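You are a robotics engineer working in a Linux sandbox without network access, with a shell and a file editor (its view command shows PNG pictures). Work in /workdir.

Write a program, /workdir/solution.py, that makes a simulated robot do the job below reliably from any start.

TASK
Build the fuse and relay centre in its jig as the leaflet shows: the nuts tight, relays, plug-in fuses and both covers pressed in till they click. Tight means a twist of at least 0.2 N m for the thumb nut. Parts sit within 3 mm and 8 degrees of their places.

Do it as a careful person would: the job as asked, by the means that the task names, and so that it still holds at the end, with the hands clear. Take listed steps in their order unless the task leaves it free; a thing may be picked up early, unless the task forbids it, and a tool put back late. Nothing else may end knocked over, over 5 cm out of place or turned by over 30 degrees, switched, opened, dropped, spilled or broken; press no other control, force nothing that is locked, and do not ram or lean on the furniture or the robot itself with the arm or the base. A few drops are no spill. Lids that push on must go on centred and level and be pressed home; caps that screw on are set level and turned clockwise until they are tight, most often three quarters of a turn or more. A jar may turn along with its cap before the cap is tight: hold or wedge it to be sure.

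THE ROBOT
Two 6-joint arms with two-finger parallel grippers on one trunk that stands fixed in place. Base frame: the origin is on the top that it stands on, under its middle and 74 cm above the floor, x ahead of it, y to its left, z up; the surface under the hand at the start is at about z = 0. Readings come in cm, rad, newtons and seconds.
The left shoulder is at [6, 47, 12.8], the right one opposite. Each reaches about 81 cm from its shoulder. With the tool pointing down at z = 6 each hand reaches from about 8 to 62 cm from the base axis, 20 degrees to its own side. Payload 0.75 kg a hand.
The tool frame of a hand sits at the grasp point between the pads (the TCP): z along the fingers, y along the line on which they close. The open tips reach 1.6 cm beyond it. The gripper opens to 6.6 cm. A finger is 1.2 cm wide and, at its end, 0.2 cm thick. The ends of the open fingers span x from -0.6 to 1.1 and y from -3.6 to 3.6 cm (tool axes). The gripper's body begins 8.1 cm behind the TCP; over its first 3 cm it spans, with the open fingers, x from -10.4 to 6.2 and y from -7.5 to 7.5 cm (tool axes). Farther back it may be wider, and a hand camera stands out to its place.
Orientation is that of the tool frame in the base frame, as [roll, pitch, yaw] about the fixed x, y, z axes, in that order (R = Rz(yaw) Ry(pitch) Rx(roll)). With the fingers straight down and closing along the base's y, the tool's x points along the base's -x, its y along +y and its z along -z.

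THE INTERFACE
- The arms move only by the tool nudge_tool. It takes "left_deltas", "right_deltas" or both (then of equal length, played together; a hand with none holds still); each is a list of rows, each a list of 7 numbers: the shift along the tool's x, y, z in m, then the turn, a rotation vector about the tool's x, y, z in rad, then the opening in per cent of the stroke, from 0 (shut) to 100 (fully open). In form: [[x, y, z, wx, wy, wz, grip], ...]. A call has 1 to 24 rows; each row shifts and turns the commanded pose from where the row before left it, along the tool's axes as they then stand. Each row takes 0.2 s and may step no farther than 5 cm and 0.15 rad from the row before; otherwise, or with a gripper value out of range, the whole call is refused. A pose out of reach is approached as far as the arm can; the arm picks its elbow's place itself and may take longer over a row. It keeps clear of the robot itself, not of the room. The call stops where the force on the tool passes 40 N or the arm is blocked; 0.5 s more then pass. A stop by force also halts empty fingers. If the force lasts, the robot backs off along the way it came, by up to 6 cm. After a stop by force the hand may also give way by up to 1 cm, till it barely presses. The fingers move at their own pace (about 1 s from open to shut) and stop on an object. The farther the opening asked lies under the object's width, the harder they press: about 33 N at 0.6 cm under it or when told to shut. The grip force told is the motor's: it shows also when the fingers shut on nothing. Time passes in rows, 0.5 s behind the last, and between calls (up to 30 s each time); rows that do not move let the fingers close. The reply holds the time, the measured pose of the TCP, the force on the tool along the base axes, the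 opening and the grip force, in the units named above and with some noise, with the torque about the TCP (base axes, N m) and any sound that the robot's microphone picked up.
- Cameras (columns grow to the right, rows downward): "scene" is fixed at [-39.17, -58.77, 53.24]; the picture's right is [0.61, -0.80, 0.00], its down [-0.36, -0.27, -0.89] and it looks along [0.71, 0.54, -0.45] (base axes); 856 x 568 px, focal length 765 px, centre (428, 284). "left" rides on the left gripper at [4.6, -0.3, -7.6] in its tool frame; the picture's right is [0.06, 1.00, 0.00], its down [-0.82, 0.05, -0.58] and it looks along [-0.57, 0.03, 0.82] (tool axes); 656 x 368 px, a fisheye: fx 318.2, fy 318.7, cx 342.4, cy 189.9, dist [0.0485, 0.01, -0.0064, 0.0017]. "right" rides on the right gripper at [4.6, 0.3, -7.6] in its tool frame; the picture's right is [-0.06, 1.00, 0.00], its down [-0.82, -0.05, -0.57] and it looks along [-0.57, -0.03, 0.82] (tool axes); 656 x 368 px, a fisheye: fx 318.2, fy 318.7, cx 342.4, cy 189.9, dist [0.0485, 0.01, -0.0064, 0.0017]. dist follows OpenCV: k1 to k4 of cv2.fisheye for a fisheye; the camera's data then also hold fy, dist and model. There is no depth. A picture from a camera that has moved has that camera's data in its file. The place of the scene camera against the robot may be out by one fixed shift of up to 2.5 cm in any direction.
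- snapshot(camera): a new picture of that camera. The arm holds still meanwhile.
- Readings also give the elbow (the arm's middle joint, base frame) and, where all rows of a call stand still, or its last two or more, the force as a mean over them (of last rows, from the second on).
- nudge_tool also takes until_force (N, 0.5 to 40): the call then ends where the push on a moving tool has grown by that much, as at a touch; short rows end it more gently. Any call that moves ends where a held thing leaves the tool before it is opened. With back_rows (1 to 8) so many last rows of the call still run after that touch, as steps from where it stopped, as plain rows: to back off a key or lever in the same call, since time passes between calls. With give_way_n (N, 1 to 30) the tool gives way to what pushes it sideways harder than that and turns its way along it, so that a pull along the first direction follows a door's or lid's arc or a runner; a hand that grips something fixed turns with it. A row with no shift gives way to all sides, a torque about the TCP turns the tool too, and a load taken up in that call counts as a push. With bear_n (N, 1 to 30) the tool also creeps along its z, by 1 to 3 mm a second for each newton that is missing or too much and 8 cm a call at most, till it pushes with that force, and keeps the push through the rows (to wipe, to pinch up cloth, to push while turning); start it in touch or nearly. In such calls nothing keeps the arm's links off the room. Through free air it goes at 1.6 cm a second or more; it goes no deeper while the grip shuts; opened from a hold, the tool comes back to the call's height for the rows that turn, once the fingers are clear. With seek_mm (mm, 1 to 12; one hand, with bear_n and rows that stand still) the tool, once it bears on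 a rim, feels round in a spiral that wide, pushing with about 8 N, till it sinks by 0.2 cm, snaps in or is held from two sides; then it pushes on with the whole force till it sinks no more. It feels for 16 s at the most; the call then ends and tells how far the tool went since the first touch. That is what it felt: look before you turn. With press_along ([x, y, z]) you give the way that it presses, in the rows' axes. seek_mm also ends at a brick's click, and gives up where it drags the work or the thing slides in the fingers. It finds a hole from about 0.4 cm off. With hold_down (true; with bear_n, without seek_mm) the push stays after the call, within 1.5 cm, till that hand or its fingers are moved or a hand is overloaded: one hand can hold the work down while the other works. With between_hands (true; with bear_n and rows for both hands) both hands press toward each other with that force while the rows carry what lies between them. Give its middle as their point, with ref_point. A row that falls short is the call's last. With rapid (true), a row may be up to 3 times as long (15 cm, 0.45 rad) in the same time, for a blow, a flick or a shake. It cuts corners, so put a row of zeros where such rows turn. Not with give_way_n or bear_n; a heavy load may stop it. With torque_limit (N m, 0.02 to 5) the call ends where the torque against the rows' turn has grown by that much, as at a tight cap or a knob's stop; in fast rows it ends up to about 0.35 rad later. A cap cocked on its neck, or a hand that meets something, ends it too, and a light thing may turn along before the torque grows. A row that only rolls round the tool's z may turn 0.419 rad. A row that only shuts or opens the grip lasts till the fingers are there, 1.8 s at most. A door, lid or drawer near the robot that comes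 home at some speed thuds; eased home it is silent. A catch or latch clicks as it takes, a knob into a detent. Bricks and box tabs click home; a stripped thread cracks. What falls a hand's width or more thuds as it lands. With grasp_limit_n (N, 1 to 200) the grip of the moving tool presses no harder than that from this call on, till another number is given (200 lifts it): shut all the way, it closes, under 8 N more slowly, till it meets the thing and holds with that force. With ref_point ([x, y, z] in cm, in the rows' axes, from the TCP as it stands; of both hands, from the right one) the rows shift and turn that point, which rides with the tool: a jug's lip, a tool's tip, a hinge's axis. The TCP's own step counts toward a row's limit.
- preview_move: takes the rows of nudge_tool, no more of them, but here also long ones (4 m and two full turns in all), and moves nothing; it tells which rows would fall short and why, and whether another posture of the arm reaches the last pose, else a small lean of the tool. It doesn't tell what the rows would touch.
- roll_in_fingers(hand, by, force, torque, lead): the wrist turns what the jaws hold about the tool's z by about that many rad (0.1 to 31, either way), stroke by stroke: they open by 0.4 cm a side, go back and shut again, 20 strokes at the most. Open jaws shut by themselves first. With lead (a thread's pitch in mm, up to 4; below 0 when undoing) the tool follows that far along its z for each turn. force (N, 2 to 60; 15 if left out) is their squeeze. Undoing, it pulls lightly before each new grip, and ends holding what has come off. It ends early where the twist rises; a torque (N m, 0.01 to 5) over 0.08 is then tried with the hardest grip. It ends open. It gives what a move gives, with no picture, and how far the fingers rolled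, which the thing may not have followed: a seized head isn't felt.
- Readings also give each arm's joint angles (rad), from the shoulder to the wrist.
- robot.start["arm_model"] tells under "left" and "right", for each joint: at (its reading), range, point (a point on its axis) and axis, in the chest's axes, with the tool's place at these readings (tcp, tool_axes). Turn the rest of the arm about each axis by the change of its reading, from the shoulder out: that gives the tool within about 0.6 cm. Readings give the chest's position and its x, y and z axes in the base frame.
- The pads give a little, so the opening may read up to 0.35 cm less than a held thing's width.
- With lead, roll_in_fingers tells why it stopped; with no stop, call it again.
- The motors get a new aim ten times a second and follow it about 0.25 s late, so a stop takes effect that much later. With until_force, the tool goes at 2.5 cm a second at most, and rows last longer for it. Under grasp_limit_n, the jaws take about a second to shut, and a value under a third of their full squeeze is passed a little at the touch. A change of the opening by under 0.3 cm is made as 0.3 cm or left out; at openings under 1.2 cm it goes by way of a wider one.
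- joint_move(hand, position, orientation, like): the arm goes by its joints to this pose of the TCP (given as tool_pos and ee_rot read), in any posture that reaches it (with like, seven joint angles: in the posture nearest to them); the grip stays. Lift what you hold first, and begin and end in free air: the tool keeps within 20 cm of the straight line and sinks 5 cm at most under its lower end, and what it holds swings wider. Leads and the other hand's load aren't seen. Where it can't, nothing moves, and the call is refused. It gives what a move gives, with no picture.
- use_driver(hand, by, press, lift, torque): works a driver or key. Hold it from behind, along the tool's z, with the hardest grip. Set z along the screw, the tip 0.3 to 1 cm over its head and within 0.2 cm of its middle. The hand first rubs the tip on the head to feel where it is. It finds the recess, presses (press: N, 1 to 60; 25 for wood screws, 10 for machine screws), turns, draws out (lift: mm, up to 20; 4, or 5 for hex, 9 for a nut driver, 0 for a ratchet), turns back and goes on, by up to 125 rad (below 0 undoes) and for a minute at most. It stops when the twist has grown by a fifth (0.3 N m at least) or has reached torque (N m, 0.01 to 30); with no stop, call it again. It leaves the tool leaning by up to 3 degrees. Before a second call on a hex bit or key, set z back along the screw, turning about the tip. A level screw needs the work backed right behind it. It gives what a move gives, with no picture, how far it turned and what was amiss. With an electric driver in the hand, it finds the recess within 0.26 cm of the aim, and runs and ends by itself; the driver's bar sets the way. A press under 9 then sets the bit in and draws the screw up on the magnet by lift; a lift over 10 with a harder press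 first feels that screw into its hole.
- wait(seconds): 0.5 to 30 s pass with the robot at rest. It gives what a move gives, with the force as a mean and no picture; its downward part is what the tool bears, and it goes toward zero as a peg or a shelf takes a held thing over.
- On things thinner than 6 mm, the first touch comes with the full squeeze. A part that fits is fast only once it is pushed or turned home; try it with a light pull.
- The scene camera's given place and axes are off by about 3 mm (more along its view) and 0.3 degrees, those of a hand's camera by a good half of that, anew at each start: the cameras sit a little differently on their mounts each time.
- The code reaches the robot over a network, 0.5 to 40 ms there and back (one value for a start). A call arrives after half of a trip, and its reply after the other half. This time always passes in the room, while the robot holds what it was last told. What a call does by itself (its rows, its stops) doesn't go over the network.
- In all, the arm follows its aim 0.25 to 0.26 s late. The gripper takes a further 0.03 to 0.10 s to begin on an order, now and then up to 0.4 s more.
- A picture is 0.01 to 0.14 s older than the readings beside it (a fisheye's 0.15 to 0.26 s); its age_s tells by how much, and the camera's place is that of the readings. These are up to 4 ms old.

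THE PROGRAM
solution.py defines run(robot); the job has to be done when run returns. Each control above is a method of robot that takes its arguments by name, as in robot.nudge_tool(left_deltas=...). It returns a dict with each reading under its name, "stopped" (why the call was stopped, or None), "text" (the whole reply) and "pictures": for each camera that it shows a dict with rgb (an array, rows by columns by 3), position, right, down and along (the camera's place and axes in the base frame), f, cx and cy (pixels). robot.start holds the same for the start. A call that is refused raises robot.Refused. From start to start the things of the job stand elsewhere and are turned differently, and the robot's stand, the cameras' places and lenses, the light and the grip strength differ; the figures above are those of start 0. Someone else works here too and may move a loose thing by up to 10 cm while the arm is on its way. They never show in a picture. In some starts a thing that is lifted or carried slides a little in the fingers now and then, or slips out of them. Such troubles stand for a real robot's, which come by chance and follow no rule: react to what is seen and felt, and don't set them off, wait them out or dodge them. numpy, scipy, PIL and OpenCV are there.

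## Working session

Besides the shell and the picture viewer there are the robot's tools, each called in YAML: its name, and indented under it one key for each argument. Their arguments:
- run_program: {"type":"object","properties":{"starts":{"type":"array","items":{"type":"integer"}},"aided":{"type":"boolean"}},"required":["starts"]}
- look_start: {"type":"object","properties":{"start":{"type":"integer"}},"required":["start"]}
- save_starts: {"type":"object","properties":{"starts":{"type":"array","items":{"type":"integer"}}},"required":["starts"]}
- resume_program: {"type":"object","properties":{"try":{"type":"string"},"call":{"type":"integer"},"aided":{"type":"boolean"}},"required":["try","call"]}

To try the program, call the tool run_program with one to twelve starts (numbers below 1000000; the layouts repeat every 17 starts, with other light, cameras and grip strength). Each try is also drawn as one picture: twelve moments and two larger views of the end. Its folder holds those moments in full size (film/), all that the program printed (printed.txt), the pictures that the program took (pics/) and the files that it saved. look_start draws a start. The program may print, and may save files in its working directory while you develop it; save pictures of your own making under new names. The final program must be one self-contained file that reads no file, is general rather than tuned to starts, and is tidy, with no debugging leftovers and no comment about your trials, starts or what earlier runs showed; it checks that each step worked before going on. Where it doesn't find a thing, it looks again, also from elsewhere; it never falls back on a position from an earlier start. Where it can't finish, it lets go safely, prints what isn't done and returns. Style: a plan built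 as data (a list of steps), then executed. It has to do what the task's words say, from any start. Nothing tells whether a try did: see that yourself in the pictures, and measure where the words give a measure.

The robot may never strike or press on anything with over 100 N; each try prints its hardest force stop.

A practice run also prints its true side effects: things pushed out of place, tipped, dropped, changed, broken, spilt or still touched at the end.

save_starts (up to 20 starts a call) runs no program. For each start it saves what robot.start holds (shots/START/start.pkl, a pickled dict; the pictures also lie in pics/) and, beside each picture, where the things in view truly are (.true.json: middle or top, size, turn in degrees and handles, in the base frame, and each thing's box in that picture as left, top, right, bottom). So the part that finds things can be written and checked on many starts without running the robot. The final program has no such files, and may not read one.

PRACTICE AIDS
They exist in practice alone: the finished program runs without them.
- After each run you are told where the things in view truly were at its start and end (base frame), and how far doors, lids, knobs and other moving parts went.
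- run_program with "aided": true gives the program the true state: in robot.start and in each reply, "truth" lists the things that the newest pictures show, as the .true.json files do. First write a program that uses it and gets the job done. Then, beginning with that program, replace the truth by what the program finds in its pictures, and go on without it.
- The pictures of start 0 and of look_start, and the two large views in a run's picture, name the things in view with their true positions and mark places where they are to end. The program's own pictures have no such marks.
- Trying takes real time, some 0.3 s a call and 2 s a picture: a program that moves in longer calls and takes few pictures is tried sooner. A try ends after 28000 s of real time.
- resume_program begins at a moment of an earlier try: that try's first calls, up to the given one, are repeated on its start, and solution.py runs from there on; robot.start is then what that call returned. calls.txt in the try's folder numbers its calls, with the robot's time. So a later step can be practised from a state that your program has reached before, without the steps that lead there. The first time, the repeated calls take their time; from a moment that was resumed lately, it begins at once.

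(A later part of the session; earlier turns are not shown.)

```bash
cd /workdir; cat src/10_geom.py src/20_view.py src/50_arm.py
```

```text
import contextlib
import copy
import functools
import math
from collections import Counter, namedtuple

import cv2
import numpy as np
from scipy import ndimage, optimize
from scipy.spatial.transform import Rotation

# Lengths are in cm, angles in rad, poses are 4 x 4 matrices.
DEG = math.pi / 180
UP = np.array([0.0, 0.0, 1.0])


# ---------------------------------------------------------------- geometry

def shift(x=0.0, y=0.0, z=0.0):
    pose = np.eye(4)
    pose[:3, 3] = x, y, z
    return pose


def _about(i, j, angle):
    pose = np.eye(4)
    pose[i, i] = pose[j, j] = math.cos(angle)
    pose[j, i] = math.sin(angle)
    pose[i, j] = -pose[j, i]
    return pose


def rot_x(angle):
    return _about(1, 2, angle)


def rot_y(angle):
    return _about(2, 0, angle)


def rot_z(angle):
    return _about(0, 1, angle)


def make_pose(rotation, position):
    pose = np.eye(4)
    pose[:3, :3] = rotation[:3, :3]
    pose[:3, 3] = position
    return pose


def inv(pose):
    return make_pose(pose[:3, :3].T, -pose[:3, :3].T @ pose[:3, 3])


def apply(pose, points):
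    return np.asarray(points, float) @ pose[:3, :3].T + pose[:3, 3]


def from_twist(twist):
    """The pose that a shift (first three numbers) and a rotation vector (last three) give."""
    return make_pose(cv2.Rodrigues(np.asarray(twist[3:], float))[0], twist[:3])


def to_twist(pose):
    return np.concatenate([pose[:3, 3], Rotation.from_matrix(pose[:3, :3]).as_rotvec()])


def between(a, b, share):
    return a @ from_twist(to_twist(inv(a) @ b) * share)


def raised(pose, height):
    return shift(z=height) @ pose


def unit(vector):
    vector = np.asarray(vector, float)
    return vector / (np.linalg.norm(vector, axis=-1, keepdims=True) + 1e-12)


def norm(vector):
    return float(np.linalg.norm(vector))


def wrap(angle):
    return (angle + math.pi) % (2 * math.pi) - math.pi


def heading(vector):
    return math.atan2(vector[1], vector[0])


def angle_between(a, b):
    return math.acos(float(np.clip(unit(a) @ unit(b), -1, 1)))


def tool_down(position, yaw=0.0, tilt=0.0):
    """Fingers down, the camera looking toward yaw; a positive tilt swings the fingers that way too."""
    return shift(*position) @ rot_z(yaw) @ rot_y(math.pi - tilt)


class Kinematics:
    """A six-joint arm with a spherical wrist, sized from the robot's own arm model."""

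    def __init__(self, model, chest):
        points = np.array(model["point"]) + chest
        self.shoulder = points[1]
        upper = points[3] - points[1]
        self.upper = norm(upper)
        self.bend = math.atan2(norm(upper[:2]), upper[2]) - model["at"][1]
        self.bend = min(self.bend, -math.atan2(norm(upper[:2]), upper[2]) - model["at"][1], key=lambda b: abs(b - 0.2))
        self.fore = norm(points[5] - points[3])
        self.hand = norm(np.array(model["tcp"]) + chest - points[5])
        self.mirror = 1.0 if model["axis"][0][2] > 0 else -1.0
        self.limits = np.delete(np.array(model["range"]), 2, axis=0)

    def from_reading(self, angles):
        return np.delete(np.array(angles, float), 2) * [self.mirror, 1, 1, self.mirror, 1, self.mirror]

    def to_reading(self, q):
        return np.insert(q * [self.mirror, 1, 1, self.mirror, 1, self.mirror], 2, 0.0).tolist()

    def frames(self, q):
        """The frames of the six joints, and last that of the tool."""
        waist = shift(*self.shoulder) @ rot_z(q[0])
        shoulder = waist @ rot_y(q[1])
        elbow = shoulder @ shift(self.upper * math.sin(self.bend), 0, self.upper * math.cos(self.bend)) @ rot_y(q[2])
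        forearm = elbow @ shift(z=self.fore) @ rot_z(q[3])
        wrist = forearm @ rot_y(q[4])
        flange = wrist @ rot_z(q[5])
        return waist, shoulder, elbow, forearm, wrist, flange, flange @ shift(z=self.hand)

    def forward(self, q):
        return self.frames(q)[-1]

    def jacobian(self, q):
        """The tool's shift and turn in the base frame for a turn of each joint."""
        frames = self.frames(q)
        axes = np.array([frame[:3, k] for frame, k in zip(frames, (2, 1, 1, 2, 1, 2))])
        arms = np.array([frames[-1][:3, 3] - frame[:3, 3] for frame in frames[:6]])
        return np.vstack([np.cross(axes, arms).T, axes.T])

    def inverse(self, pose, near=None):
        """The elbow-up joint angles for a pose, or None; the wrist bends down unless near tells otherwise."""
        wrist = pose[:3, 3] - self.hand * pose[:3, 2] - self.shoulder
        reach = norm(wrist)
        cosine = (reach ** 2 - self.upper ** 2 - self.fore ** 2) / (2 * self.upper * self.fore)
        if abs(cosine) > 1:
            return None
        fold = math.acos(cosine)
        waist = heading(wrist)
        lean = math.atan2(math.hypot(*wrist[:2]), wrist[2])
        lean -= math.atan2(self.fore * math.sin(fold), self.upper + self.fore * cosine)
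        rest = (rot_z(waist) @ rot_y(lean + fold))[:3, :3].T @ pose[:3, :3]
        q = np.array([waist, lean - self.bend, fold + self.bend, math.atan2(rest[1, 2], rest[0, 2]),
                      math.acos(np.clip(rest[2, 2], -1, 1)), math.atan2(rest[2, 1], -rest[2, 0])])
        if near is not None:
            if abs(wrap(q[3] - near[3])) > math.pi / 2 and q[4] < 0.5:
                q[3:] = q[3] + math.pi, -q[4], q[5] + math.pi
            q = near + wrap(q - near)
        return q

    def margin(self, q):
        return float(np.min(np.minimum(q - self.limits[:, 0], self.limits[:, 1] - q)))
# ---------------------------------------------------------------- pictures

def without_cast(rgb):
    """A picture without its colour cast, judged by its large, nearly grey parts."""
    pixels = rgb[::4, ::4].reshape(-1, 3).astype(np.float32) + 1
    level = pixels.mean(1)
    greyish = (np.ptp(pixels, axis=1) < 0.35 * level) & (level > 45) & (pixels.max(1) < 245)
    cast = np.median(pixels[greyish] / level[greyish, None], axis=0) if greyish.sum() > 200 else np.ones(3)
    return np.uint8(np.minimum(rgb / np.float32(cast) + 0.5, 255))


class View:
    """One picture with its lens; pose is the camera's place, with x right, y down and z along."""

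    def __init__(self, data):
        self.image = without_cast(np.asarray(data["rgb"]))
        self.grey = np.uint8(self.image.mean(2) + 0.5)
        self.height, self.width = self.grey.shape
        self.focal = np.array([data["f"], data.get("fy", data["f"])], float)
        self.centre = np.array([data["cx"], data["cy"]], float) - 0.5
        self.dist = np.array(data["dist"], float) if data.get("model") == "fisheye" else None
        u, _, vt = np.linalg.svd(np.array([data["right"], data["down"], data["along"]], float).T)
        self.read_pose = make_pose(u @ vt, data["position"])
        self.pose = self.read_pose.copy()
        rows, columns = np.ogrid[:self.height, :self.width]
        self.free = self.in_lens = np.uint8(np.hypot(columns - self.centre[0], rows - self.centre[1]) < 1.12 * self.focal[0])

    def _warp(self, theta):
        t2, k = theta * theta, self.dist
        return theta * (1 + t2 * (k[0] + t2 * (k[1] + t2 * (k[2] + t2 * k[3]))))

    def lens(self, points):
        """Pixels of points given in the camera's frame."""
        flat, depth = points[..., :2], points[..., 2]
        if self.dist is None:
            return flat / np.maximum(depth, 1e-3)[..., None] * self.focal + self.centre
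        radius = np.sqrt(flat[..., 0] ** 2 + flat[..., 1] ** 2) + 1e-9
        return flat * (self._warp(np.arctan2(radius, depth)) / radius)[..., None] * self.focal + self.centre

    def project(self, points):
        return self.lens(apply(inv(self.pose), points))

    def rays(self, pixels):
        flat = (np.asarray(pixels, float) - self.centre) / self.focal
        if self.dist is None:
            return unit(np.concatenate([flat, np.ones_like(flat[..., :1])], -1)) @ self.pose[:3, :3].T
        radius = np.linalg.norm(flat, axis=-1, keepdims=True) + 1e-9
        grid = np.linspace(0, 1.5, 300)
        theta = np.interp(radius, self._warp(grid), grid)
        return np.concatenate([flat / radius * np.sin(theta), np.cos(theta)], -1) @ self.pose[:3, :3].T

    def on_level(self, pixels, height):
        rays = self.rays(pixels)
        return self.pose[:3, 3] + rays * ((height - self.pose[2, 3]) / np.minimum(rays[..., 2:], -1e-3))

    def steepness(self, points):
        """The sine of the angle at which the camera looks down on points."""
        return unit(self.pose[:3, 3] - points)[..., 2]

    def inside(self, pixels, margin=2):
        return ((pixels[..., 0] > margin) & (pixels[..., 0] < self.width - 1 - margin)
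                & (pixels[..., 1] > margin) & (pixels[..., 1] < self.height - 1 - margin))

    def shows(self, pixels):
        columns = np.clip(pixels[..., 0], 0, self.width - 1).astype(int)
        rows = np.clip(pixels[..., 1], 0, self.height - 1).astype(int)
        return self.inside(pixels) & (self.free[rows, columns] > 0)

    def cover(self, solids):
        """A mask of the pixels that these solids fill."""
        mask = np.zeros((self.height, self.width), np.uint8)
        for solid in solids:
            n = solid.sides
            faces = [list(range(n)), list(range(n, 2 * n))] + [[i, (i + 1) % n, n + (i + 1) % n, n + i] for i in range(n)]
            shares = np.linspace(0, 1, 6 if n <= 6 else 2)[:-1, None]
            for face in faces:
                corners = solid.corners[face]
                ring = (corners[:, None] + (np.roll(corners, -1, 0) - corners)[:, None] * shares).reshape(-1, 3)
                cv2.fillPoly(mask, [np.int32(np.clip(self.project(ring), -3000, 3000) * 8)], 1, shift=3)
        return mask

    def unmasked(self):
        other = copy.copy(self)
        other.free = self.in_lens
        return other


def sample(image, pixels):
    """The image's values at these pixels, for an array of pixels of any shape."""
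    flat = pixels.reshape(-1, 2).astype(np.float32)
    count = len(flat)
    flat = np.concatenate([flat, np.zeros((256 - count % 256, 2), np.float32)]).reshape(-1, 256, 2)
    values = cv2.remap(image, flat, None, cv2.INTER_LINEAR, borderMode=cv2.BORDER_REPLICATE)
    return np.float32(values).reshape((-1,) + image.shape[2:])[:count].reshape(pixels.shape[:-1] + image.shape[2:])


def level_grid(x_range, y_range, height, step):
    xs, ys = np.meshgrid(np.arange(*x_range, step), np.arange(*y_range, step), indexing="ij")
    return np.stack([xs, ys, np.full_like(xs, height)], -1)
# ---------------------------------------------------------------- moving an arm

FULL_OPENING = 6.6
# How much torque a joint gives for each radian that it is kept from its aim, in N cm.
JOINT_STIFFNESS = 34000.0


class Trouble(Exception):
    """A step did not work; the bench is looked over and the step is tried again."""


class Stopped(Trouble):
    """The robot ended a move early."""


class Arm:
    """One arm with its camera.

    The joints sag and stick, so each is aimed past its goal by its slack, and they read wrong by
    offsets that calibrate() finds. All poses that go in or come out are true ones.
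    """

    def __init__(self, robot, hand):
        self.robot, self.hand = robot, hand
        self.side = 1 if hand == "left" else -1
        self.read_kin = Kinematics(robot.start["arm_model"][hand], np.array(robot.start["chest position"]))
        self.kin = copy.copy(self.read_kin)
        self.offsets = np.zeros(6)
        self.sounds = []
        self.read(robot.start)
        self.read_mount = inv(self.kin.forward(self.q)) @ View(robot.start["pictures"][hand]).read_pose
        self.mount = self.finger_mount = self.read_mount
        self.grip = FULL_OPENING
        self.bias = np.zeros(6)
        self.aim, self.aim_known = self.q, False
        self.held = self.hold = self.in_hand = None

    def read(self, reply):
        """Takes over a reply; the joint readings are coarse, so they are made to agree with the tool's position."""
        rough = self.kin.from_reading(reply[self.hand + "_joint angles"])
        gap = reply[self.hand + "_tool_pos"] - self.read_kin.forward(rough)[:3, 3]
        self.q = rough + np.linalg.lstsq(self.read_kin.jacobian(rough)[:3], gap, rcond=0.03)[0]
        self.opening = reply[self.hand + "_grip_width"]
        self.force = np.array(reply[self.hand + "_ft_force"])
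        self.torque = np.array(reply[self.hand + "_ft_torque"])
        self.sounds += [line for line in reply.get("text", "").splitlines() if line.startswith("heard")]
        self.reply = reply

    @property
    def joints(self):
        return self.q + self.offsets

    @property
    def tool(self):
        return self.kin.forward(self.joints)

    def reach(self, pose):
        """Joint angles for a pose, or None unless the arm has room to move there."""
        q = self.kin.inverse(pose)
        if q is not None and self.kin.margin(q) > 0.15 and q[2] > 0.45 and 0.35 < q[4] < 2.05:
            return q
        return None

    @staticmethod
    def effort(q):
        """How awkward a posture is: the arm stretched, the wrist straight or folded, the forearm rolled."""
        return 2 * max(0.0, 0.85 - q[2]) + max(0.0, 0.7 - q[4]) + 2 * max(0.0, q[4] - 1.85) + 0.15 * abs(q[3]) + 0.05 * abs(q[5])

    def slack(self, q):
        """How far each joint sags from its aim, and how far to either side of that it sticks."""
        frames = self.kin.frames(q)
        reach = math.hypot(*(frames[4][:2, 3] - self.kin.shoulder[:2]))
        sag = np.array([0.0, 0.65 * reach - 6.0, 5.0, 0.0, 0.0, 0.0])
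        stick = np.array([2.0, 0.22 * reach + 8.5, 9.0, 4.5, 6.5, 4.0])
        return sag / 1000 + self.bias, stick / 1000

    def nudge(self, steps, **options):
        """Plays steps of the tool, each a shift and a turn in its own axes."""
        percent = float(np.clip(self.grip / FULL_OPENING * 100, 0, 100))
        rows = [[*(np.array(step[:3]) / 100).tolist(), *map(float, step[3:]), percent] for step in steps]
        for first in range(0, len(rows), 24):
            self.read(self.robot.nudge_tool(**{self.hand + "_deltas": rows[first:first + 24]}, **options))
            if self.reply["stopped"] or "out of reach" in self.reply["text"]:
                self.lose_aim()
                raise Stopped(self.reply["stopped"] or "the arm fell short")

    def drive(self, aims, rests=0, **options):
        """Takes the motors' aims through a list of joint angles."""
        steps, pending = [], list(aims)[::-1]
        while pending:
            step = to_twist(inv(self.kin.forward(self.aim)) @ self.kin.forward(pending[-1]))
            count = math.ceil(max(norm(step[:3]) / 4.5, norm(step[3:]) / 0.145))
            if count > 1:
                pending += list(np.linspace(pending[-1], self.aim, count + 1)[1:-1])
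            else:
                steps.append(step)
                self.aim = pending.pop()
        self.nudge(steps + [np.zeros(6)] * rests, **options)

    def follow(self, path, free=True, **options):
        """Takes the joints through a list of angles. In free air, what they end off by is learnt for the next move."""
        start = here = self.joints
        aims, sides = [self.aim], np.zeros(6)
        for goal in path:
            sides = np.where(np.abs(goal - here) > 6e-4, np.sign(goal - here), sides)
            sag, stick = self.slack(goal - self.offsets)
            aims.append(np.where(sides != 0, goal - self.offsets - sag + sides * stick, aims[-1]))
            here = goal
        self.drive(aims[1:], **options)
        if free:
            moved = (self.joints - start) * np.sign(here - start) > 0.003
            self.bias += np.where(moved, 0.7, np.where(sides != 0, 0.4, 0.0)) * np.clip(self.joints - here, -0.02, 0.02)

    def lose_aim(self):
        """Guesses the aim after a call in which the robot chose it."""
        self.bias = np.zeros(6)
        self.aim, self.aim_known = self.q - self.slack(self.q)[0], False

    def aim_anew(self):
        """Gives the arm a known aim again, where it stands in free air."""
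        self.lose_aim()
        pose = self.read_kin.forward(self.aim)
        self.read(self.robot.joint_move(hand=self.hand, position=pose[:3, 3].tolist(), like=self.kin.to_reading(self.aim),
                                        orientation=Rotation.from_matrix(pose[:3, :3]).as_euler("xyz").tolist()))
        self.aim_known = True

    def move(self, goal, step=3.0, **options):
        """Moves the tool straight to a pose."""
        path, origin = [self.joints], self.tool
        gap = to_twist(inv(origin) @ goal)
        count = int(max(norm(gap[:3]) / step, norm(gap[3:]) / 0.12)) + 1
        for share in np.arange(1, count + 1) / count:
            q = self.kin.inverse(origin @ from_twist(gap * share), path[-1])
            if q is None or self.kin.margin(q) < 0.02 or np.abs(q - path[-1]).max() > 0.6:
                raise Trouble("the arm cannot go straight there")
            path.append(q)
        self.follow(path[1:], **options)

    def lower(self, goal, heights, free=True):
        """Comes down toward a pose step by step, so that each joint keeps to one side of its slack."""
        for height in heights:
            self.move(raised(goal, height), 1.5, free=free)

    def rise(self, height):
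        self.move(raised(self.tool, height), 1.5, free=False)

    def hang(self, position):
        """Aims the joints at the middle of their slack for this place of the tool, so that it goes along with a thing."""
        q = self.kin.inverse(make_pose(self.tool, position), self.joints) - self.offsets
        self.drive([np.append((q - self.slack(q)[0])[:5], self.aim[5])])

    def roll(self, angle, **options):
        count = int(abs(angle) / 0.4) + 1
        self.aim = self.aim + (0, 0, 0, 0, 0, angle)
        self.nudge([(0, 0, 0, 0, 0, angle / count)] * count, **options)

    def bear_down(self, touching, force):
        """Pushes down with about this force, by aiming the shoulder and the elbow on from where they were at the touch."""
        levers = -self.kin.jacobian(self.joints)[2] * (0, 1, 1, 0, 0, 0)
        self.drive(np.linspace(self.aim, touching + levers * force / JOINT_STIFFNESS, 3)[1:])

    def feel_for_hole(self, force, radius):
        down = (self.tool[:3, :3].T @ -UP).tolist()
        with contextlib.suppress(Stopped):
            self.nudge([np.zeros(6)] * 12, bear_n=force, seek_mm=10 * radius, press_along=down)
        self.lose_aim()

    def swing(self, start, goal):
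        """Joint angles along the way on which all joints turn evenly."""
        coarse = [self.kin.forward(q) for q in np.linspace(start, goal, 9)]
        gaps = [to_twist(inv(a) @ b) for a, b in zip(coarse, coarse[1:])]
        count = int(8 * max(max(norm(gap[:3]) / 4.0, norm(gap[3:]) / 0.135) for gap in gaps)) + 1
        return list(np.linspace(start, goal, count + 1)[1:])

    def miss(self, goal, point=TIP):
        """How far a point of the tool still has to go."""
        return apply(goal, point) - apply(self.tool, point)

        self.grip = opening
        self.nudge([np.zeros(6)])

    def look(self):
        self.read(self.robot.wait(seconds=0.5))
        view = View(self.robot.snapshot(camera=self.hand)["pictures"][self.hand])
        q = self.read_kin.inverse(view.read_pose @ inv(self.read_mount), self.q)
        view.q, view.opening = self.q if q is None else q, self.opening
        self.place(view)
        return view

    def place(self, view):
        """Gives a view its true pose and blanks out the fingers."""
        view.tool = self.kin.forward(view.q + self.offsets)
        view.pose = view.tool @ self.mount
        seen_tool = view.pose @ inv(self.finger_mount)
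        fingers = [solid.moved(seen_tool) for solid in finger_solids(view.opening, 0.1)]
        view.free = view.in_lens & (1 - view.cover(fingers))


def viewpoint(point, distance, yaw, tilt):
    """The tool's pose that has a point in the camera's clear view, beyond the fingertips."""
    pose = tool_down((0, 0, 0), yaw, tilt)
    pose[:3, 3] = np.asarray(point) - apply(pose, np.array([4.6, 0.0, -7.6]) + distance * unit([-0.36, 0.0, 0.93]))
    return pose
```

```bash
cd /workdir; cat src/40_things.py src/45_kinds.py src/60_calib.py
```

```text
# ---------------------------------------------------------------- the hand

def _tapered(low, high, paint="dark", weight=0.0):
    """A solid between two level rectangles, each given as (x range, y range, z)."""
    return Solid(rectangle(*low[:2]), low[2], high[2], paint, weight, rectangle(*high[:2]))


# A finger's cross-sections from its root to its tip: x range, y range outward from the pad, z.
FINGER = [((-2.0, 2.0), (0.62, 2.8), -7.5), ((-2.8, 2.8), (0.62, 2.8), -5.6), ((-2.8, 2.8), (0.62, 2.8), -4.9),
          ((-2.2, 2.2), (0.55, 2.4), -4.2), ((-1.49, 1.56), (0.36, 1.85), -2.3), ((-0.17, 0.82), (-0.01, 0.16), 1.44)]
HAND_BODY = [block((-3.5, 2.3), 15.0, (-10.5, -8.1)), block((2.3, 6.3), 2.4, (-10.5, -7.6)),
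             block((-11.5, -3.5), 5.2, (-14.0, -9.8)), block(7.0, 7.0, (-22.0, -10.5))]


def finger_solids(opening, grow=0.0):
    solids = []
    for side in (1, -1):
        cuts = [((x0 - grow, x1 + grow), (side * (opening / 2 + y0 - grow), side * (opening / 2 + y1 + grow)), z)
                for (x0, x1), (y0, y1), z in FINGER]
        cuts[-1] = (*cuts[-1][:2], cuts[-1][2] + grow)
        solids += [_tapered(a, b, weight=float(b is cuts[-1])) for a, b in zip(cuts, cuts[1:])]
    return solids


FINGER_POINTS = surface_points(finger_solids(0.0)[:len(FINGER) - 1], 0.7)
TIP_CORNERS = np.array([(x, 0.0, FINGER[-1][2]) for x in FINGER[-1][0]])
BODY_POINTS = surface_points(HAND_BODY, 1.8)


def hand_points(opening):
    finger = FINGER_POINTS + (0.0, opening / 2, 0.0)
    return np.vstack([finger, finger * (1, -1, 1), BODY_POINTS])


@functools.lru_cache(100)
def finger_bodies(opening):
    return Bodies(finger_solids(opening))


# The room that each of these points is given: little at the fingertips, more behind them.
HAND_MARGINS = 0.08 + 0.06 * (FINGER[-1][2] - hand_points(0.0)[:, 2])


# ---------------------------------------------------------------- the fuse box

# The box's frame: origin on the table, x toward the far row, y toward the studs.
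DECK, LEDGE = 3.7, 2.75
ROW = 2.6
STUD_COLUMNS = (11.2, 6.1)
WASHER_TOP, STUD_TOP = 4.12, 5.72
POCKET_COLUMNS = (0.24, -3.97, -7.08, -9.68, -12.28)
POCKET_SIZES = ((3.03, 2.83), (2.43, 1.73), (3.14, 1.13), (3.14, 1.13), (3.14, 1.13))


def box_shape():
    solids = [block(10.38, (3.43, 13.74), (LEDGE, DECK)), block(10.38, (-13.74, 2.67), (LEDGE, DECK)),
              block(11.22, 28.44, (0.9, LEDGE), "dark", 0.5), block(15.4, 32.0, (0.0, 0.9), weight=0.0)]
    marks, labels = [], []
    for side in (1, -1):
        for y in STUD_COLUMNS:
            solids += [disc(side * ROW, y, 0.92, (DECK, WASHER_TOP), "bright", 2.0),
                       disc(side * ROW, y, 0.4, (WASHER_TOP, STUD_TOP), "bright")]
        for y, size in zip(POCKET_COLUMNS, POCKET_SIZES):
            marks.append((rectangle(*size) + (side * ROW, y), DECK, "dark", 1))
            labels.append((side * 0.49, y, DECK, 0.31, 0.5))
        labels.append((side * ROW, 8.7, DECK, 0.35, 1.15))
        for end in (1, -1):
            solids += [block((side * 5.83, side * 6.64), (end * 11.5, end * 15.23), (0.9, 2.23), "blue"),
                       block((side * 3.0, side * 5.83), (end * 14.41, end * 15.23), (0.9, 2.23), "blue")]
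    return Shape(solids, marks, labels, 0.4)


BOX = box_shape()


# ---------------------------------------------------------------- what else stands on the table

POLE = Shape([disc(0, 0, 6.0, (0.0, 5.2), weight=0.0), disc(0, 0, 4.8, (5.2, 13.0), weight=0.0), block((-12, 2.5), 5.0, (13.0, 70.0), weight=0.0)])
ARM_BASE = Shape([disc(0, 0, 11.5, (0.0, 1.5), weight=0.0), disc(0, 0, 9.6, (1.5, 17.0), weight=0.0)])


def pocket_tray_shape():
    sizes = [(3.09, 2.88)] * 2 + [(2.5, 1.79)] * 2 + [(3.18, 1.18)] * 6
    marks = [(rectangle(*size) + (5.0 * (i // 3) - 7.5, 5.0 - 5.0 * (i % 3)), 2.36, "dark", 1) for i, size in enumerate(sizes)]
    return Shape([block(21.0, 16.0, (0.0, 2.36), "bright")], marks, step=0.5)


def peg_tray_shape():
    solids = [block(20.9, 18.9, (0.0, 0.75), "bright")]
    solids += [Solid(rectangle(1.55, 2.4) + (x, 5.42), 0.75, 1.5, "bright") for x in (5.65, 0.42)]
    solids += [Solid(rectangle(2.3, 1.1) + (x, y), 0.75, 1.5, "bright") for x in (6.05, 0.0) for y in (-0.83, -6.21)]
    solids += [disc(-7.0, y, 0.32, (0.75, 1.55), "dark") for y in (-6.93, -2.31, 2.31, 6.93)]
    return Shape(solids, step=0.4)


def leaflet_shape():
    board = Solid(rectangle((-9.4, -9.1), 42.15), 0.17, 26.2, "bright", top_outline=rectangle((5.1, 5.4), 42.15))
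    return Shape([block(18.5, 42.15, (0.0, 0.17), "bright"), board], step=0.7)


POCKET_TRAY, PEG_TRAY, LEAFLET = pocket_tray_shape(), peg_tray_shape(), leaflet_shape()
# Until the leaflet has been found, the hands keep out of all the room in which it may stand.
FAR_SIDE = Shape([Solid(rectangle((46, 72), 58), 0, 30, weight=0.0, top_outline=rectangle((61, 72), 58))])
# ---------------------------------------------------------------- the loose parts

TIP = np.array([0.32, 0.0, 1.5])
UPRIGHT, ON_FACE, ON_EDGE, UPSIDE_DOWN = np.eye(4), rot_y(math.pi / 2), rot_x(math.pi / 2), rot_x(math.pi)
QUARTER_TURNS = [rest @ rot_z(yaw) for yaw in (0.0, math.pi / 2)
                 for rest in (UPRIGHT, UPSIDE_DOWN, ON_FACE, ON_FACE.T, ON_EDGE, ON_EDGE.T)]


class Grip:
    """A way to hold a part: the tool's pose in the part's frame. Only a final grip can fit the part."""

    def __init__(self, pose, width, cost, final):
        self.pose, self.width, self.cost, self.final = pose, width, cost, final


class Kind:
    """A kind of part. Its frame is in its middle, with z up once it is fitted.

    core is the middle of what the fingers take. rests are the ways it lies, the likeliest first.
    turns are the turns about z that leave it looking the same.
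    """

    def __init__(self, name, paint, shape, core, rests, grips, turns=2):
        self.name, self.paint, self.shape, self.rests, self.grips = name, paint, shape, rests, grips
        self.core, self.on_box = np.array([0.0, 0.0, core]), shape.against_dark()
        self.turns = [rot_z(2 * math.pi * i / turns) for i in range(turns)]
        self.clear_score = 0.3 if not shape.opaque else 0.42 if paint == "plain" else 0.52
        self.points = surface_points(shape.solids, max(0.3, shape.radius / 9))

    def lying(self, rest, x, y, yaw, level=0.0):
        return shift(x, y, level - apply(rest, self.shape.corners)[:, 2].min()) @ rot_z(yaw) @ rest


def grips_around(core, sides, final_tilts, depths=(0.55, 0.4, 0.25, 0.15, 0.05, -0.05, -0.15)):
    """Grips from all round, for each (yaw, width, cost) of a pair of faces, with the tips so deep past the core."""
    return [Grip(tool_down((0, 0, core), yaw, tilt * DEG) @ shift(*(depth * UP - TIP)), width, cost + 1.5 * (depths[0] - depth),
                 tilt in final_tilts)
            for yaw, width, cost in sides for tilt in sorted({*range(-180, 180, 15), *final_tilts}) for depth in depths]


def plug_kind(name, paint, size, body, pins, labels=()):
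    top = size[2] / 2
    solids = [block(*size[:2], (top - body, top), paint)] + [Solid(pin, 0.05 - top, top - body, weight=1.3) for pin in pins]
    sides = [(0.0, size[1], 0.0), (math.pi / 2, size[0], 0.8)]
    rests = [ON_FACE, ON_EDGE, UPRIGHT, UPSIDE_DOWN]
    core = top - body / 2
    return Kind(name, paint, Shape(solids, (), labels, 0.2), core, rests, grips_around(core + 0.15, sides, (0, -15, -30, -38, -45)))


def four_pins(x, y):
    return [circle(i * x, j * y, 0.14, 10) for i in (1, -1) for j in (1, -1)]


def fuse_kind(amps, paint):
    return plug_kind(f"{amps} A fuse", paint, (0.83, 2.9, 3.4), 2.17, [rectangle(0.08, 0.8) + (0, y) for y in (0.82, -0.82)])


def strip_kind(amps, paint):
    solids, marks = [block(2.64, 1.65, 1.22, paint)], []
    arc = [(2.55 + 0.9 * math.cos(a), 0.9 * math.sin(a)) for a in np.linspace(-2.25, 2.25, 15)]
    for end in (1, -1):
        solids += [disc(end * 2.55, 0, 0.9, (-0.32, -0.18), weight=0.0), block((end * 1.31, end * 2.55), 1.4, (-0.32, -0.18), weight=0.0)]
        for outline in (end * np.array([(1.25, -0.7)] + arc + [(1.25, 0.7)]), circle(end * 2.55, 0, 0.44)):
            marks += [(outline, -0.18, "plain", 1), (outline, -0.32, "plain", -1)]
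    grips = grips_around(0.15, [(0.0, 1.62, 0.0)], (0, -15, -30)) + grips_around(0.25, [(math.pi / 2, 2.62, 1.0)], ())
    return Kind(f"{amps} A strip fuse", paint, Shape(solids, marks, step=0.2), 0.0, [UPRIGHT, ON_EDGE, UPSIDE_DOWN], grips)


def busbar_kind():
    solids, marks = [block(1.58, 1.78, (0.36, 0.57), "copper")], []
    for end in (1, -1):
        solids += [disc(0, end * 2.6, 1.0, (-0.7, -0.49), "copper"), block(1.58, (end * 0.89, end * 2.6), (-0.7, -0.49), "copper"),
                   block(1.58, (end * 0.68, end * 0.89), (-0.7, 0.36), "copper")]
        marks += [(circle(0, end * 2.6, 0.45), -0.49, "plain", 1), (circle(0, end * 2.6, 0.45), -0.7, "plain", -1)]
    grips = grips_around(0.3, [(0.0, 1.78, 0.0)], (0, -15, -30))
    return Kind("busbar", "copper", Shape(solids, marks, step=0.2), 0.0, [UPRIGHT, ON_FACE, UPSIDE_DOWN], grips)


def nut_kind():
    solids = [disc(0, 0, 1.3, (-0.1, 1.05), "red"), disc(0, 0, 0.76, (-1.02, -0.1), weight=0.7)]
    marks = [(circle(0, 0, 0.42), 1.05, "dark", 1), (circle(0, 0, 0.42), -1.02, "dark", -1)]
    grips = grips_around(0.48, [(0.0, 2.6, 0.0)], (), (0.45, 0.25)) + [Grip(tool_down((0, 0, 0.1 + TIP[2])), 2.6, 0.0, True)]
    rests = [UPRIGHT, ON_FACE, rot_y(61 * DEG), UPSIDE_DOWN]
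    return Kind("thumb nut", "red", Shape(solids, marks, step=0.2), 0.48, rests, grips, turns=24)


def cover_kind(name, paint, length, height):
    solids = [block(11.05, length, (-height / 2, height / 2), "tint"), block(1.35, 4.9, (height / 2, height / 2 + 1.75), paint, 1.5)]
    grips = [grip for grip in grips_around(height / 2 + 0.9, [(math.pi / 2, 1.35, 0.0)], (0, -15, 15), (0.5, 0.25)) if grip.final]
    return Kind(name, paint, Shape(solids), height / 2 + 0.9, [UPRIGHT], grips)


BUSBAR, NUT = busbar_kind(), nut_kind()
STRIP_150, STRIP_100 = strip_kind(150, "purple"), strip_kind(100, "bright")
POWER_RELAY = plug_kind("power relay", "dark", (2.58, 2.78, 3.6), 2.52, four_pins(0.5, 0.85), [(0.0, 0.0, 1.8, 0.24, 0.62)])
MICRO_RELAY = plug_kind("micro relay", "plain", (1.48, 2.2, 3.5), 2.43, four_pins(0.3, 0.68))
FUSE_20, FUSE_30, FUSE_40, FUSE_60 = fuse_kind(20, "yellow"), fuse_kind(30, "green"), fuse_kind(40, "orange"), fuse_kind(60, "blue")
STUD_COVER, SOCKET_COVER = cover_kind("stud cover", "red", 11.05, 4.4), cover_kind("socket cover", "dark", 17.05, 3.45)
COVERS = (STUD_COVER, SOCKET_COVER)


class Part(Thing):
    """One loose or fitted part, where it was last seen; it is known while a close look at it still holds."""

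    def __init__(self, kind, pose, score=0.0):
        super().__init__(kind.shape, pose)
        self.kind, self.score = kind, score
        self.fitted, self.known, self.troubles = False, False, 0

    @property
    def core(self):
        return apply(self.pose, self.kind.core)
# ---------------------------------------------------------------- calibrating the arms on the fuse box

def find_fingers(arm, views):
    """Corrects the camera's place on the hand by where the open fingers show in it."""
    fingers = Shape(finger_solids(views[0].opening), step=0.2)
    views = [view.unmasked() for view in views]
    for view in views:
        view.pose = arm.read_mount
    spread = [0.4, 0.4, 0.4, 0.002, 0.002, 0.002]
    starts = [shift(x, y, z) for x in (-0.25, 0.25) for y in (-0.3, 0.0, 0.3) for z in (-0.3, 0.3)]
    rough = max((fit_shape(views[:2], fingers, np.eye(4), np.eye(4), spread, (10, 5, 3), start=start)
                 for start in starts), key=lambda fit: fit.score)
    fit = fit_shape(views, fingers, np.eye(4), np.eye(4), spread, (4, 2.5, 2), start=rough.pose)
    if fit.score > 0.5:
        arm.mount = arm.finger_mount = inv(fit.pose) @ arm.read_mount
    return fit


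def relief(grey, known):
    """What is lighter or darker than its surroundings, where the picture is known."""
    def blur(image, width):
        return cv2.GaussianBlur(image * known, (0, 0), width) / (cv2.GaussianBlur(known, (0, 0), width) + 1e-3)

    level = np.log(grey + 8).astype(np.float32)
    return np.clip(blur(level, 1.0) - blur(level, 5.0), -0.6, 0.6) * known


def box_sketch(yaw, step):
    """The box's top in shades of grey, as a level picture would show it."""
    x, y, _ = np.moveaxis(apply(rot_z(-yaw), level_grid((-12, 12), (-17, 17), 0.0, step)), -1, 0)
    x = np.abs(x)
    grey = np.where((x < 5.3) & (np.abs(y) < 13.9), 60.0, 110.0)
    grey[(x < 5.2) & (np.abs(y - 3.05) < 0.38)] = 20
    for column, (length, width) in zip(POCKET_COLUMNS, POCKET_SIZES):
        grey[(np.abs(x - ROW) < length / 2) & (np.abs(y - column) < width / 2)] = 22
        grey[(x < 0.8) & (np.abs(y - column) < 0.5)] = 115
    for column in STUD_COLUMNS:
        grey[np.hypot(x - ROW, y - column) < 0.95] = 130
    grey[(np.abs(x - ROW) < 0.35) & (np.abs(y - 8.7) < 1.15)] = 115
    return relief(grey, np.ones(grey.shape, np.float32)) * ((x < 6.0) & (np.abs(y) < 14.5)).astype(np.float32)


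def fit_box(view, guess, loose=False, hiders=()):
    frame = guess @ shift(z=DECK)
    if loose:
        return fit_shape([view], BOX, guess, frame, [1.5, 1.5, 1.5, 0.08, 0.08, 0.08], (12, 8, 5, 3, 2, 2), hiders)
    return fit_shape([view], BOX, guess, frame, [0.3, 0.3, 0.3, 0.01, 0.01, 0.01], (6, 3, 2, 2), hiders)


def search_box(view):
    """Looks for the box all over a picture."""
    step, matches = 0.2, []
    sketches = [(yaw, box_sketch(yaw, step)) for yaw in np.arange(-32, 33, 4) * DEG]
    for height in (DECK - 1.5, DECK, DECK + 1.5):
        grid = level_grid((8, 56), (-36, 36), height, step)
        pixels = view.project(grid)
        picture = relief(sample(view.grey, pixels), view.shows(pixels).astype(np.float32))
        for yaw, sketch in sketches:
            _, match, _, (column, row) = cv2.minMaxLoc(cv2.matchTemplate(picture, sketch, cv2.TM_CCORR))
            matches.append((match, shift(*(grid[row, column] + (12, 17, -DECK))) @ rot_z(yaw)))
    matches.sort(key=lambda match: -match[0])
    return max((fit_box(view, pose, loose=True) for _, pose in matches[:4]), key=lambda fit: fit.score)


def calibrate(sightings, box):
    """Finds the box's pose and each arm's errors from sightings: (arm, joint readings, the box in the camera).

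    An arm's errors are its six joint offsets, the shift of its camera and how far its shoulder has sunk.
    """
    arms = list({arm.hand: arm for arm, _, _ in sightings}.values())
    usual = np.array([0.0] * 9 + [0.3])
    spread = np.array([0.025, 0.015, 0.02, 0.05, 0.04, 0.05, 0.06, 0.06, 0.06, 0.15])

    def unpack(values):
        return shift(*values[:2]) @ rot_z(values[2]), values[3:].reshape(-1, 10)

    def errors(values):
        pose, own = unpack(values)
        rows = [((own - usual) / spread).ravel()]
        for arm, q, seen in sightings:
            mine = own[arms.index(arm)]
            expected = raised(arm.read_kin.forward(q + mine[:6]), -mine[9])
            tool = pose @ inv(shift(*mine[6:9]) @ arm.finger_mount @ seen)
            rows.append(to_twist(inv(expected) @ tool) / [0.06, 0.06, 0.06, 0.004, 0.004, 0.003])
        return np.concatenate(rows)

    first = np.concatenate([box[:2, 3], [heading(box[:, 0])]] + [usual] * len(arms))
    result = optimize.least_squares(errors, first, loss="soft_l1", f_scale=2.0, x_scale="jac", max_nfev=30)
    box, own = unpack(result.x)
    for arm, mine in zip(arms, own):
        arm.offsets, arm.mount = mine[:6], shift(*mine[6:9]) @ arm.finger_mount
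        arm.kin.shoulder = arm.read_kin.shoulder - mine[9] * UP
    return box, float(np.median(np.abs(result.fun[own.size:])))
```

```bash
cd /workdir; cat src/70_bench.py src/72_startup.py src/74_stock.py
```

```text
# ---------------------------------------------------------------- the bench and the ways over it

class Bench:
    """What stands on the table, and how an arm gets about among it."""

    def __init__(self, robot):
        self.robot = robot
        self.arms = {hand: Arm(robot, hand) for hand in ("left", "right")}
        self.box = None
        self.parts, self.false_spots = [], []
        self.fixtures = [Thing(POLE, np.eye(4))]
        self.fixtures += [Thing(ARM_BASE, shift(*arm.kin.shoulder[:2])) for arm in self.arms.values()]
        self.unknown = [Thing(FAR_SIDE, np.eye(4))]

    def things(self, *but):
        but += tuple(arm.held for arm in self.arms.values())
        return [thing for thing in [self.box, *self.fixtures, *self.unknown, *self.parts] if thing and thing not in but]

    def hiders(self, point, *but):
        """What may stand between a camera and this point."""
        return [thing.bodies for thing in self.things(*but) if thing.shape.opaque and thing.near(point, 8 + thing.shape.high[2])]

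    def loose(self, kind):
        return [part for part in self.parts if part.kind is kind and not part.fitted]

    def room(self, arm, q, opening, things, loaded=False):
        """How much room the hand and the forearm have to spare: among things, and over the table."""
        frames = arm.kin.frames(q)
        points, margins = hand_points(opening), HAND_MARGINS
        if loaded:
            load = apply(arm.in_hand, arm.held.kind.points)
            points, margins = np.vstack([points, load]), np.concatenate([margins, np.full(len(load), 0.15)])
        points = np.vstack([apply(frames[-1], points), np.linspace(frames[2][:3, 3], frames[4][:3, 3], 9)])
        margins = np.concatenate([margins, np.full(9, 4.5)])
        return clearance(things, points, margins), float(np.min(points[:, 2] - margins))

    def way(self, arm, goal):
        """The lowest way to these joint angles that keeps clear of everything, or else the roomiest."""
        things, start = self.things(), arm.joints
        opening = arm.opening if arm.held else max(arm.opening, arm.grip)

        def room(q):
            return min(self.room(arm, q, opening, things, bool(arm.held)))

        def lifted(q, angle):
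            return q - (0.0, min(angle, max(0.0, q[1] + 1.0)), 0.0, 0.0, 0.0, 0.0)

        def unfolded(q, angle):
            return q - (0.0, 0.3 * angle, angle, 0.0, -min(angle, max(0.0, 1.9 - q[4])), 0.0)

        def tucked(q):
            return np.array([q[0], -0.3, 1.6, q[3], q[4], q[5]])

        ways = [[start, goal]]
        for angle in (0.07, 0.15, 0.25, 0.4, 0.6):
            ends = [[lifted(q, angle), *([unfolded(q, 1.5 * angle)] if q[2] > 2.0 else [])] for q in (start, goal)]
            ways += [[start, a, b, goal] for a in ends[0] for b in ends[1]]
        ways += [[start, by(start, 0.2), tucked(start), tucked(goal), by(goal, 0.2), goal] for by in (lifted, unfolded)]
        first, last = room(start), room(goal)
        least, best = 2.4, None
        for stops in ways:
            path = [q for a, b in zip(stops, stops[1:]) for q in arm.swing(a, b)]
            probes = [q for a, b in zip([start] + path, path) for q in ((a + b) / 2, b)]
            tips = np.array([arm.kin.forward(q)[:3, 3] for q in [start] + probes])
            gone = np.cumsum(np.linalg.norm(np.diff(tips, axis=0), axis=1) + 0.2)
            wanted = np.minimum(np.minimum(first + 0.15 * gone, last + 0.15 * (gone[-1] - gone)) - 0.4, 2.5)
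            short = 0.0
            for q, want in zip(probes, wanted):
                spare = room(q)
                short = max(short, want - spare, 9.0 * (spare < min(first, last, 0.0) - 0.3))
                if short > least - 0.2:
                    break
            else:
                least, best = short, path
            if least < 0.2:
                break
        if best is None:
            raise Trouble("no free way")
        return best

    def travel(self, arm, pose):
        goal = arm.kin.inverse(pose)
        if goal is None:
            raise Trouble("out of reach")
        for other in self.arms.values():
            if other is not arm and other.tool[1, 3] * other.side < 45 and pose[1, 3] * arm.side < 45:
                self.park(other)
        if not arm.aim_known:
            arm.aim_anew()
        arm.follow(self.way(arm, goal))

    def park(self, arm):
        self.travel(arm, tool_down((28.0, 52.0 * arm.side, 24.0)))
# ---------------------------------------------------------------- getting ready

# Places to look from, for the left arm: the point, its distance, and the tool's yaw and tilt in degrees.
BOX_VIEWS = [((31, 2, 3), 33, 20, -5), ((31, 6, 3), 22, 60, -22), ((31, 10, 3), 21, 0, -22), ((31, 6, 3), 21, -10, 15),
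             ((31, 6, 3), 21, -80, 10), ((31, 6, 3), 21, -150, -40), ((31, 6, 3), 22, 130, -40)]

TABLE_VIEWS = [((8, 20, 0), 36, 120, -35), ((32, 38, 0), 36, 120, -35), ((62, 38, 0), 36, 120, -35),
               ((62, 44, 0), 36, 150, -35), ((50, 50, 0), 36, -90, -21), ((44, 26, 0), 36, -90, -21),
               ((32, 26, 0), 36, -120, -21), ((26, 44, 0), 36, -120, -35), ((14, 8, 0), 36, -150, -35)]


def unfold(bench):
    """Draws both hands back from the leaflet and parks them."""
    for arm in bench.arms.values():
        arm.aim_anew()
        arm.move(make_pose(arm.tool, (26.0, arm.tool[1, 3] + 3 * arm.side, 26.0)))
        bench.park(arm)


def look_round(bench, arm, places):
    views = []
    for (x, y, z), distance, yaw, tilt in places:
        point = np.array([x, y * arm.side, z])
        pose = viewpoint(point, distance, heading(point - arm.kin.shoulder) + arm.side * yaw * DEG, tilt * DEG)
        if arm.reach(pose) is not None:
            bench.travel(arm, pose)
            views.append(arm.look())
    return views


def calibrate_arms(bench):
    """Looks at the box from all round with each hand; gives the pictures."""
    sightings, views, box = [], {}, None
    for arm in bench.arms.values():
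        views[arm] = look_round(bench, arm, BOX_VIEWS)
        find_fingers(arm, views[arm])
        for view in views[arm]:
            arm.place(view)
            fit = search_box(view)
            if fit.score > 0.55 and fit.seen > 150:
                sightings.append((arm, view.q, inv(view.pose) @ fit.pose))
                box = fit.pose
        if sum(sighting[0] is arm for sighting in sightings) < 3:
            raise Trouble("the box was not found")
    box, _ = calibrate(sightings, box)
    bench.box = Thing(BOX, box)
    for arm in views:
        for view in views[arm]:
            arm.place(view)
    return sum(views.values(), [])
# ---------------------------------------------------------------- taking stock of the parts

def best_views(bench, views, point, count=3):
    """The pictures that show a point best, from different sides."""
    around, hiders = point + np.c_[circle(0, 0, 1.3, 8), np.full(8, 0.4)], bench.hiders(point)
    merits, chosen = {}, []
    for view in views:
        eye = view.pose[:3, 3]
        clear = view.shows(view.project(around)) & ~np.any([bodies.hide(around, eye) for bodies in hiders] + [np.zeros(8, bool)], 0)
        if clear.sum() > 3:
            merits[view] = clear.mean() ** 2 * max(0.05, view.steepness(point)) / norm(eye - point)
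    while merits and len(chosen) < count:
        chosen.append(max(merits, key=merits.get))
        merits = {view: merit * min(1.0, 0.4 + 1.5 * angle_between(view.pose[:3, 3] - point, chosen[-1].pose[:3, 3] - point))
                  for view, merit in merits.items() if view is not chosen[-1]}
    return chosen


def take_stock(bench, views, kinds, region=TABLE):
    """Adds the small parts of these kinds that the pictures show and that are not yet on the list."""
    found = []
    for merit, kind, place in spots(views, kinds, bench.things(), region):
        lacking = NEEDED[kind] - sum(part.kind is kind for part in bench.parts)
        rivals = [part.merit for part in found if part.kind is kind and part.merit > merit]
        if merit < 0.3 or len(rivals) >= lacking or any(part.kind is kind and norm(part.core - place) < 1.8 for part in found):
            continue
        if any(kind is other and norm(place - where) < 1.5 for other, where in bench.false_spots):
            continue
        fit = recognise(best_views(bench, views, place), kind, place, bench.things())
        found.append(Part(kind, fit.pose, fit.score))
        found[-1].merit = merit * min(1.0, fit.score / 0.45) ** 2
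    for part in sorted(found, key=lambda part: -part.merit):
        if part.merit > 0.12 and sum(other.kind is part.kind for other in bench.parts) < NEEDED[part.kind]:
            if all(other.bodies.distance(part.core[None])[0] > 0.3 for other in bench.parts):
                bench.parts.append(part)
                log("  stock", part.kind.name, part.core.round(1), "merit %.2f score %.2f" % (part.merit, part.score))  # DEV


def find_covers(bench, views):
    for kind in COVERS:
        if not any(part.kind is kind for part in bench.parts):
            fit = find_standing(views, kind.shape, kind.shape.solids, bench.things(), range(0, 180, 5))
            if fit.score > 0.12:
                bench.parts.append(Part(kind, fit.pose, fit.score))
            log("  stock", kind.name, fit.pose[:3, 3].round(1), "score %.2f" % fit.score)  # DEV


def survey(bench, views=()):
    """Looks the whole table over and lists the loose parts anew; the first time, also what else stands there."""
    views = list(views)
    for arm in sorted(bench.arms.values(), key=lambda arm: arm.tool[1, 3] * arm.side):
        views += look_round(bench, arm, TABLE_VIEWS if bench.unknown else BOX_VIEWS[:3] + TABLE_VIEWS)
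    if bench.unknown:
        bench.unknown = []
        for shape, yaws in ((POCKET_TRAY, range(-90, 90, 3)), (PEG_TRAY, range(-90, 90, 3)), (LEAFLET, range(-40, 41, 2))):
            bench.fixtures.append(Thing(shape, find_standing(views, shape, shape.solids[:1], bench.things(), yaws).pose))
    bench.parts = [part for part in bench.parts if part.fitted]
    find_covers(bench, views)
    take_stock(bench, views, [kind for kind in NEEDED if kind not in COVERS])


def view_places(bench, arm, point, distance, *but):
    """Poses from which the camera sees a point: (pose, direction toward the camera, cost)."""
    things, hiders, places = bench.things(), bench.hiders(point, *but), []
    around = point + np.c_[circle(0, 0, 1.2, 8), np.full(8, 0.3)]
    for tilt in (-35, -21, -5, 10, 25):
        for yaw in range(-150, 151, 30):
            pose = viewpoint(point, distance, heading(point - arm.kin.shoulder) + yaw * DEG, tilt * DEG)
            q = arm.reach(pose)
            if q is not None and min(bench.room(arm, q, FULL_OPENING, things)) > 1.0:
                eye = (pose @ arm.mount)[:3, 3]
                hidden = np.any([bodies.hide(around, eye) for bodies in hiders] + [np.zeros(8, bool)], axis=0).mean()
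                places.append((pose, unit(eye - point), arm.effort(q) + 3 * hidden + 0.15 * abs(q[5] - arm.q[5])))
    return places


def look_closely(bench, arm, point, distance, earlier, *but):
    """A picture of a point from straight above, or else from a side that the earlier ones did not show."""
    def cost(place):
        apart = [angle_between(place[1], view.pose[:3, 3] - point) for view in earlier]
        return place[2] + (3 * max(0.0, 0.85 - min(apart)) if apart else 2 * angle_between(place[1], UP))

    arm.grip = FULL_OPENING
    for farther in (0, 5, 12):
        places = view_places(bench, arm, point, distance + farther, *but)
        if len(places) > 3:
            break
    if not places:
        raise Trouble("it cannot be seen from anywhere")
    bench.travel(arm, min(places, key=cost)[0])
    return arm.look()


def nearest_arm(bench, point, preferred):
    """The preferred arm, unless the point lies far on the other's side."""
    return preferred if norm(point[:2] - preferred.kin.shoulder[:2]) < 64 else bench.arms["left" if point[1] > 0 else "right"]


def square_about(point, half):
    return (point[0] - half, point[0] + half), (point[1] - half, point[1] + half)


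def refit_neighbours(bench, views, part):
    for thing in bench.things(part, bench.box):
        if thing.near(part.core, 7) and thing.shape not in (POLE, ARM_BASE) and not getattr(thing, "fitted", False):
            hiders = bench.hiders(part.core, thing)
            fit = fit_shape(views, thing.shape, thing.pose, thing.pose, (0.4, 0.4, 0.1, 0.01, 0.01, 0.03), (9, 5, 3, 2), hiders)
            if fit.score > 0.35 and fit.seen > 25:
                thing.pose = fit.pose


def examine(bench, arm, part):
    """Finds from close by how a part lies; tells whether it is still there."""
    kind, views, fit = part.kind, [], None
    arm, distance = nearest_arm(bench, part.core, arm), 10 + 2 * kind.shape.radius
    while len(views) < 4:
        views.append(look_closely(bench, arm, part.core, distance, views, part))
        if len(views) < 2:
            continue
        things = bench.things(part)
        if kind in COVERS:
            fit = refit(views, kind, part.pose, bench.hiders(part.core, part), (0.5, 0.5, 0.2, 0.01, 0.01, 0.05), (0.8, 0.4, 0.2, 0.1))
            fit.doubt = 0.0
        else:
            near = spots(views, [kind], things, square_about(part.core, 4.5))
            near = [place for merit, _, place in near if merit > 0.25 and norm((place - part.core)[:2]) < 2.2]
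            if not near and len(views) > 2:
                return False
            fit = recognise(views, kind, near[0] if near else part.core, things)
        log("  examine", kind.name, len(views), apply(fit.pose, kind.core).round(2), "up", fit.pose[2, :3].round(2), "score %.2f doubt %.2f odd %.2f" % (fit.score, fit.doubt, oddness(kind, fit.pose, things)))  # DEV
        if fit.score > kind.clear_score * (1.0, 0.85, 0.6)[len(views) - 2] and fit.doubt < (0.72, 0.85, 1.1)[len(views) - 2]:
            part.pose, part.score, part.known = fit.pose, fit.score, True
            refit_neighbours(bench, views, part)
            return True
    return False


def search(bench, arm, kind, point):
    """Looks for a part round where it was lost."""
    arm, views = nearest_arm(bench, point, arm), []
    for _ in range(3):
        views.append(look_closely(bench, arm, point * (1, 1, 0) + UP, 32, views))
    if kind in COVERS:
        find_covers(bench, views)
    else:
        take_stock(bench, views, [kind], square_about(point, 16))
```

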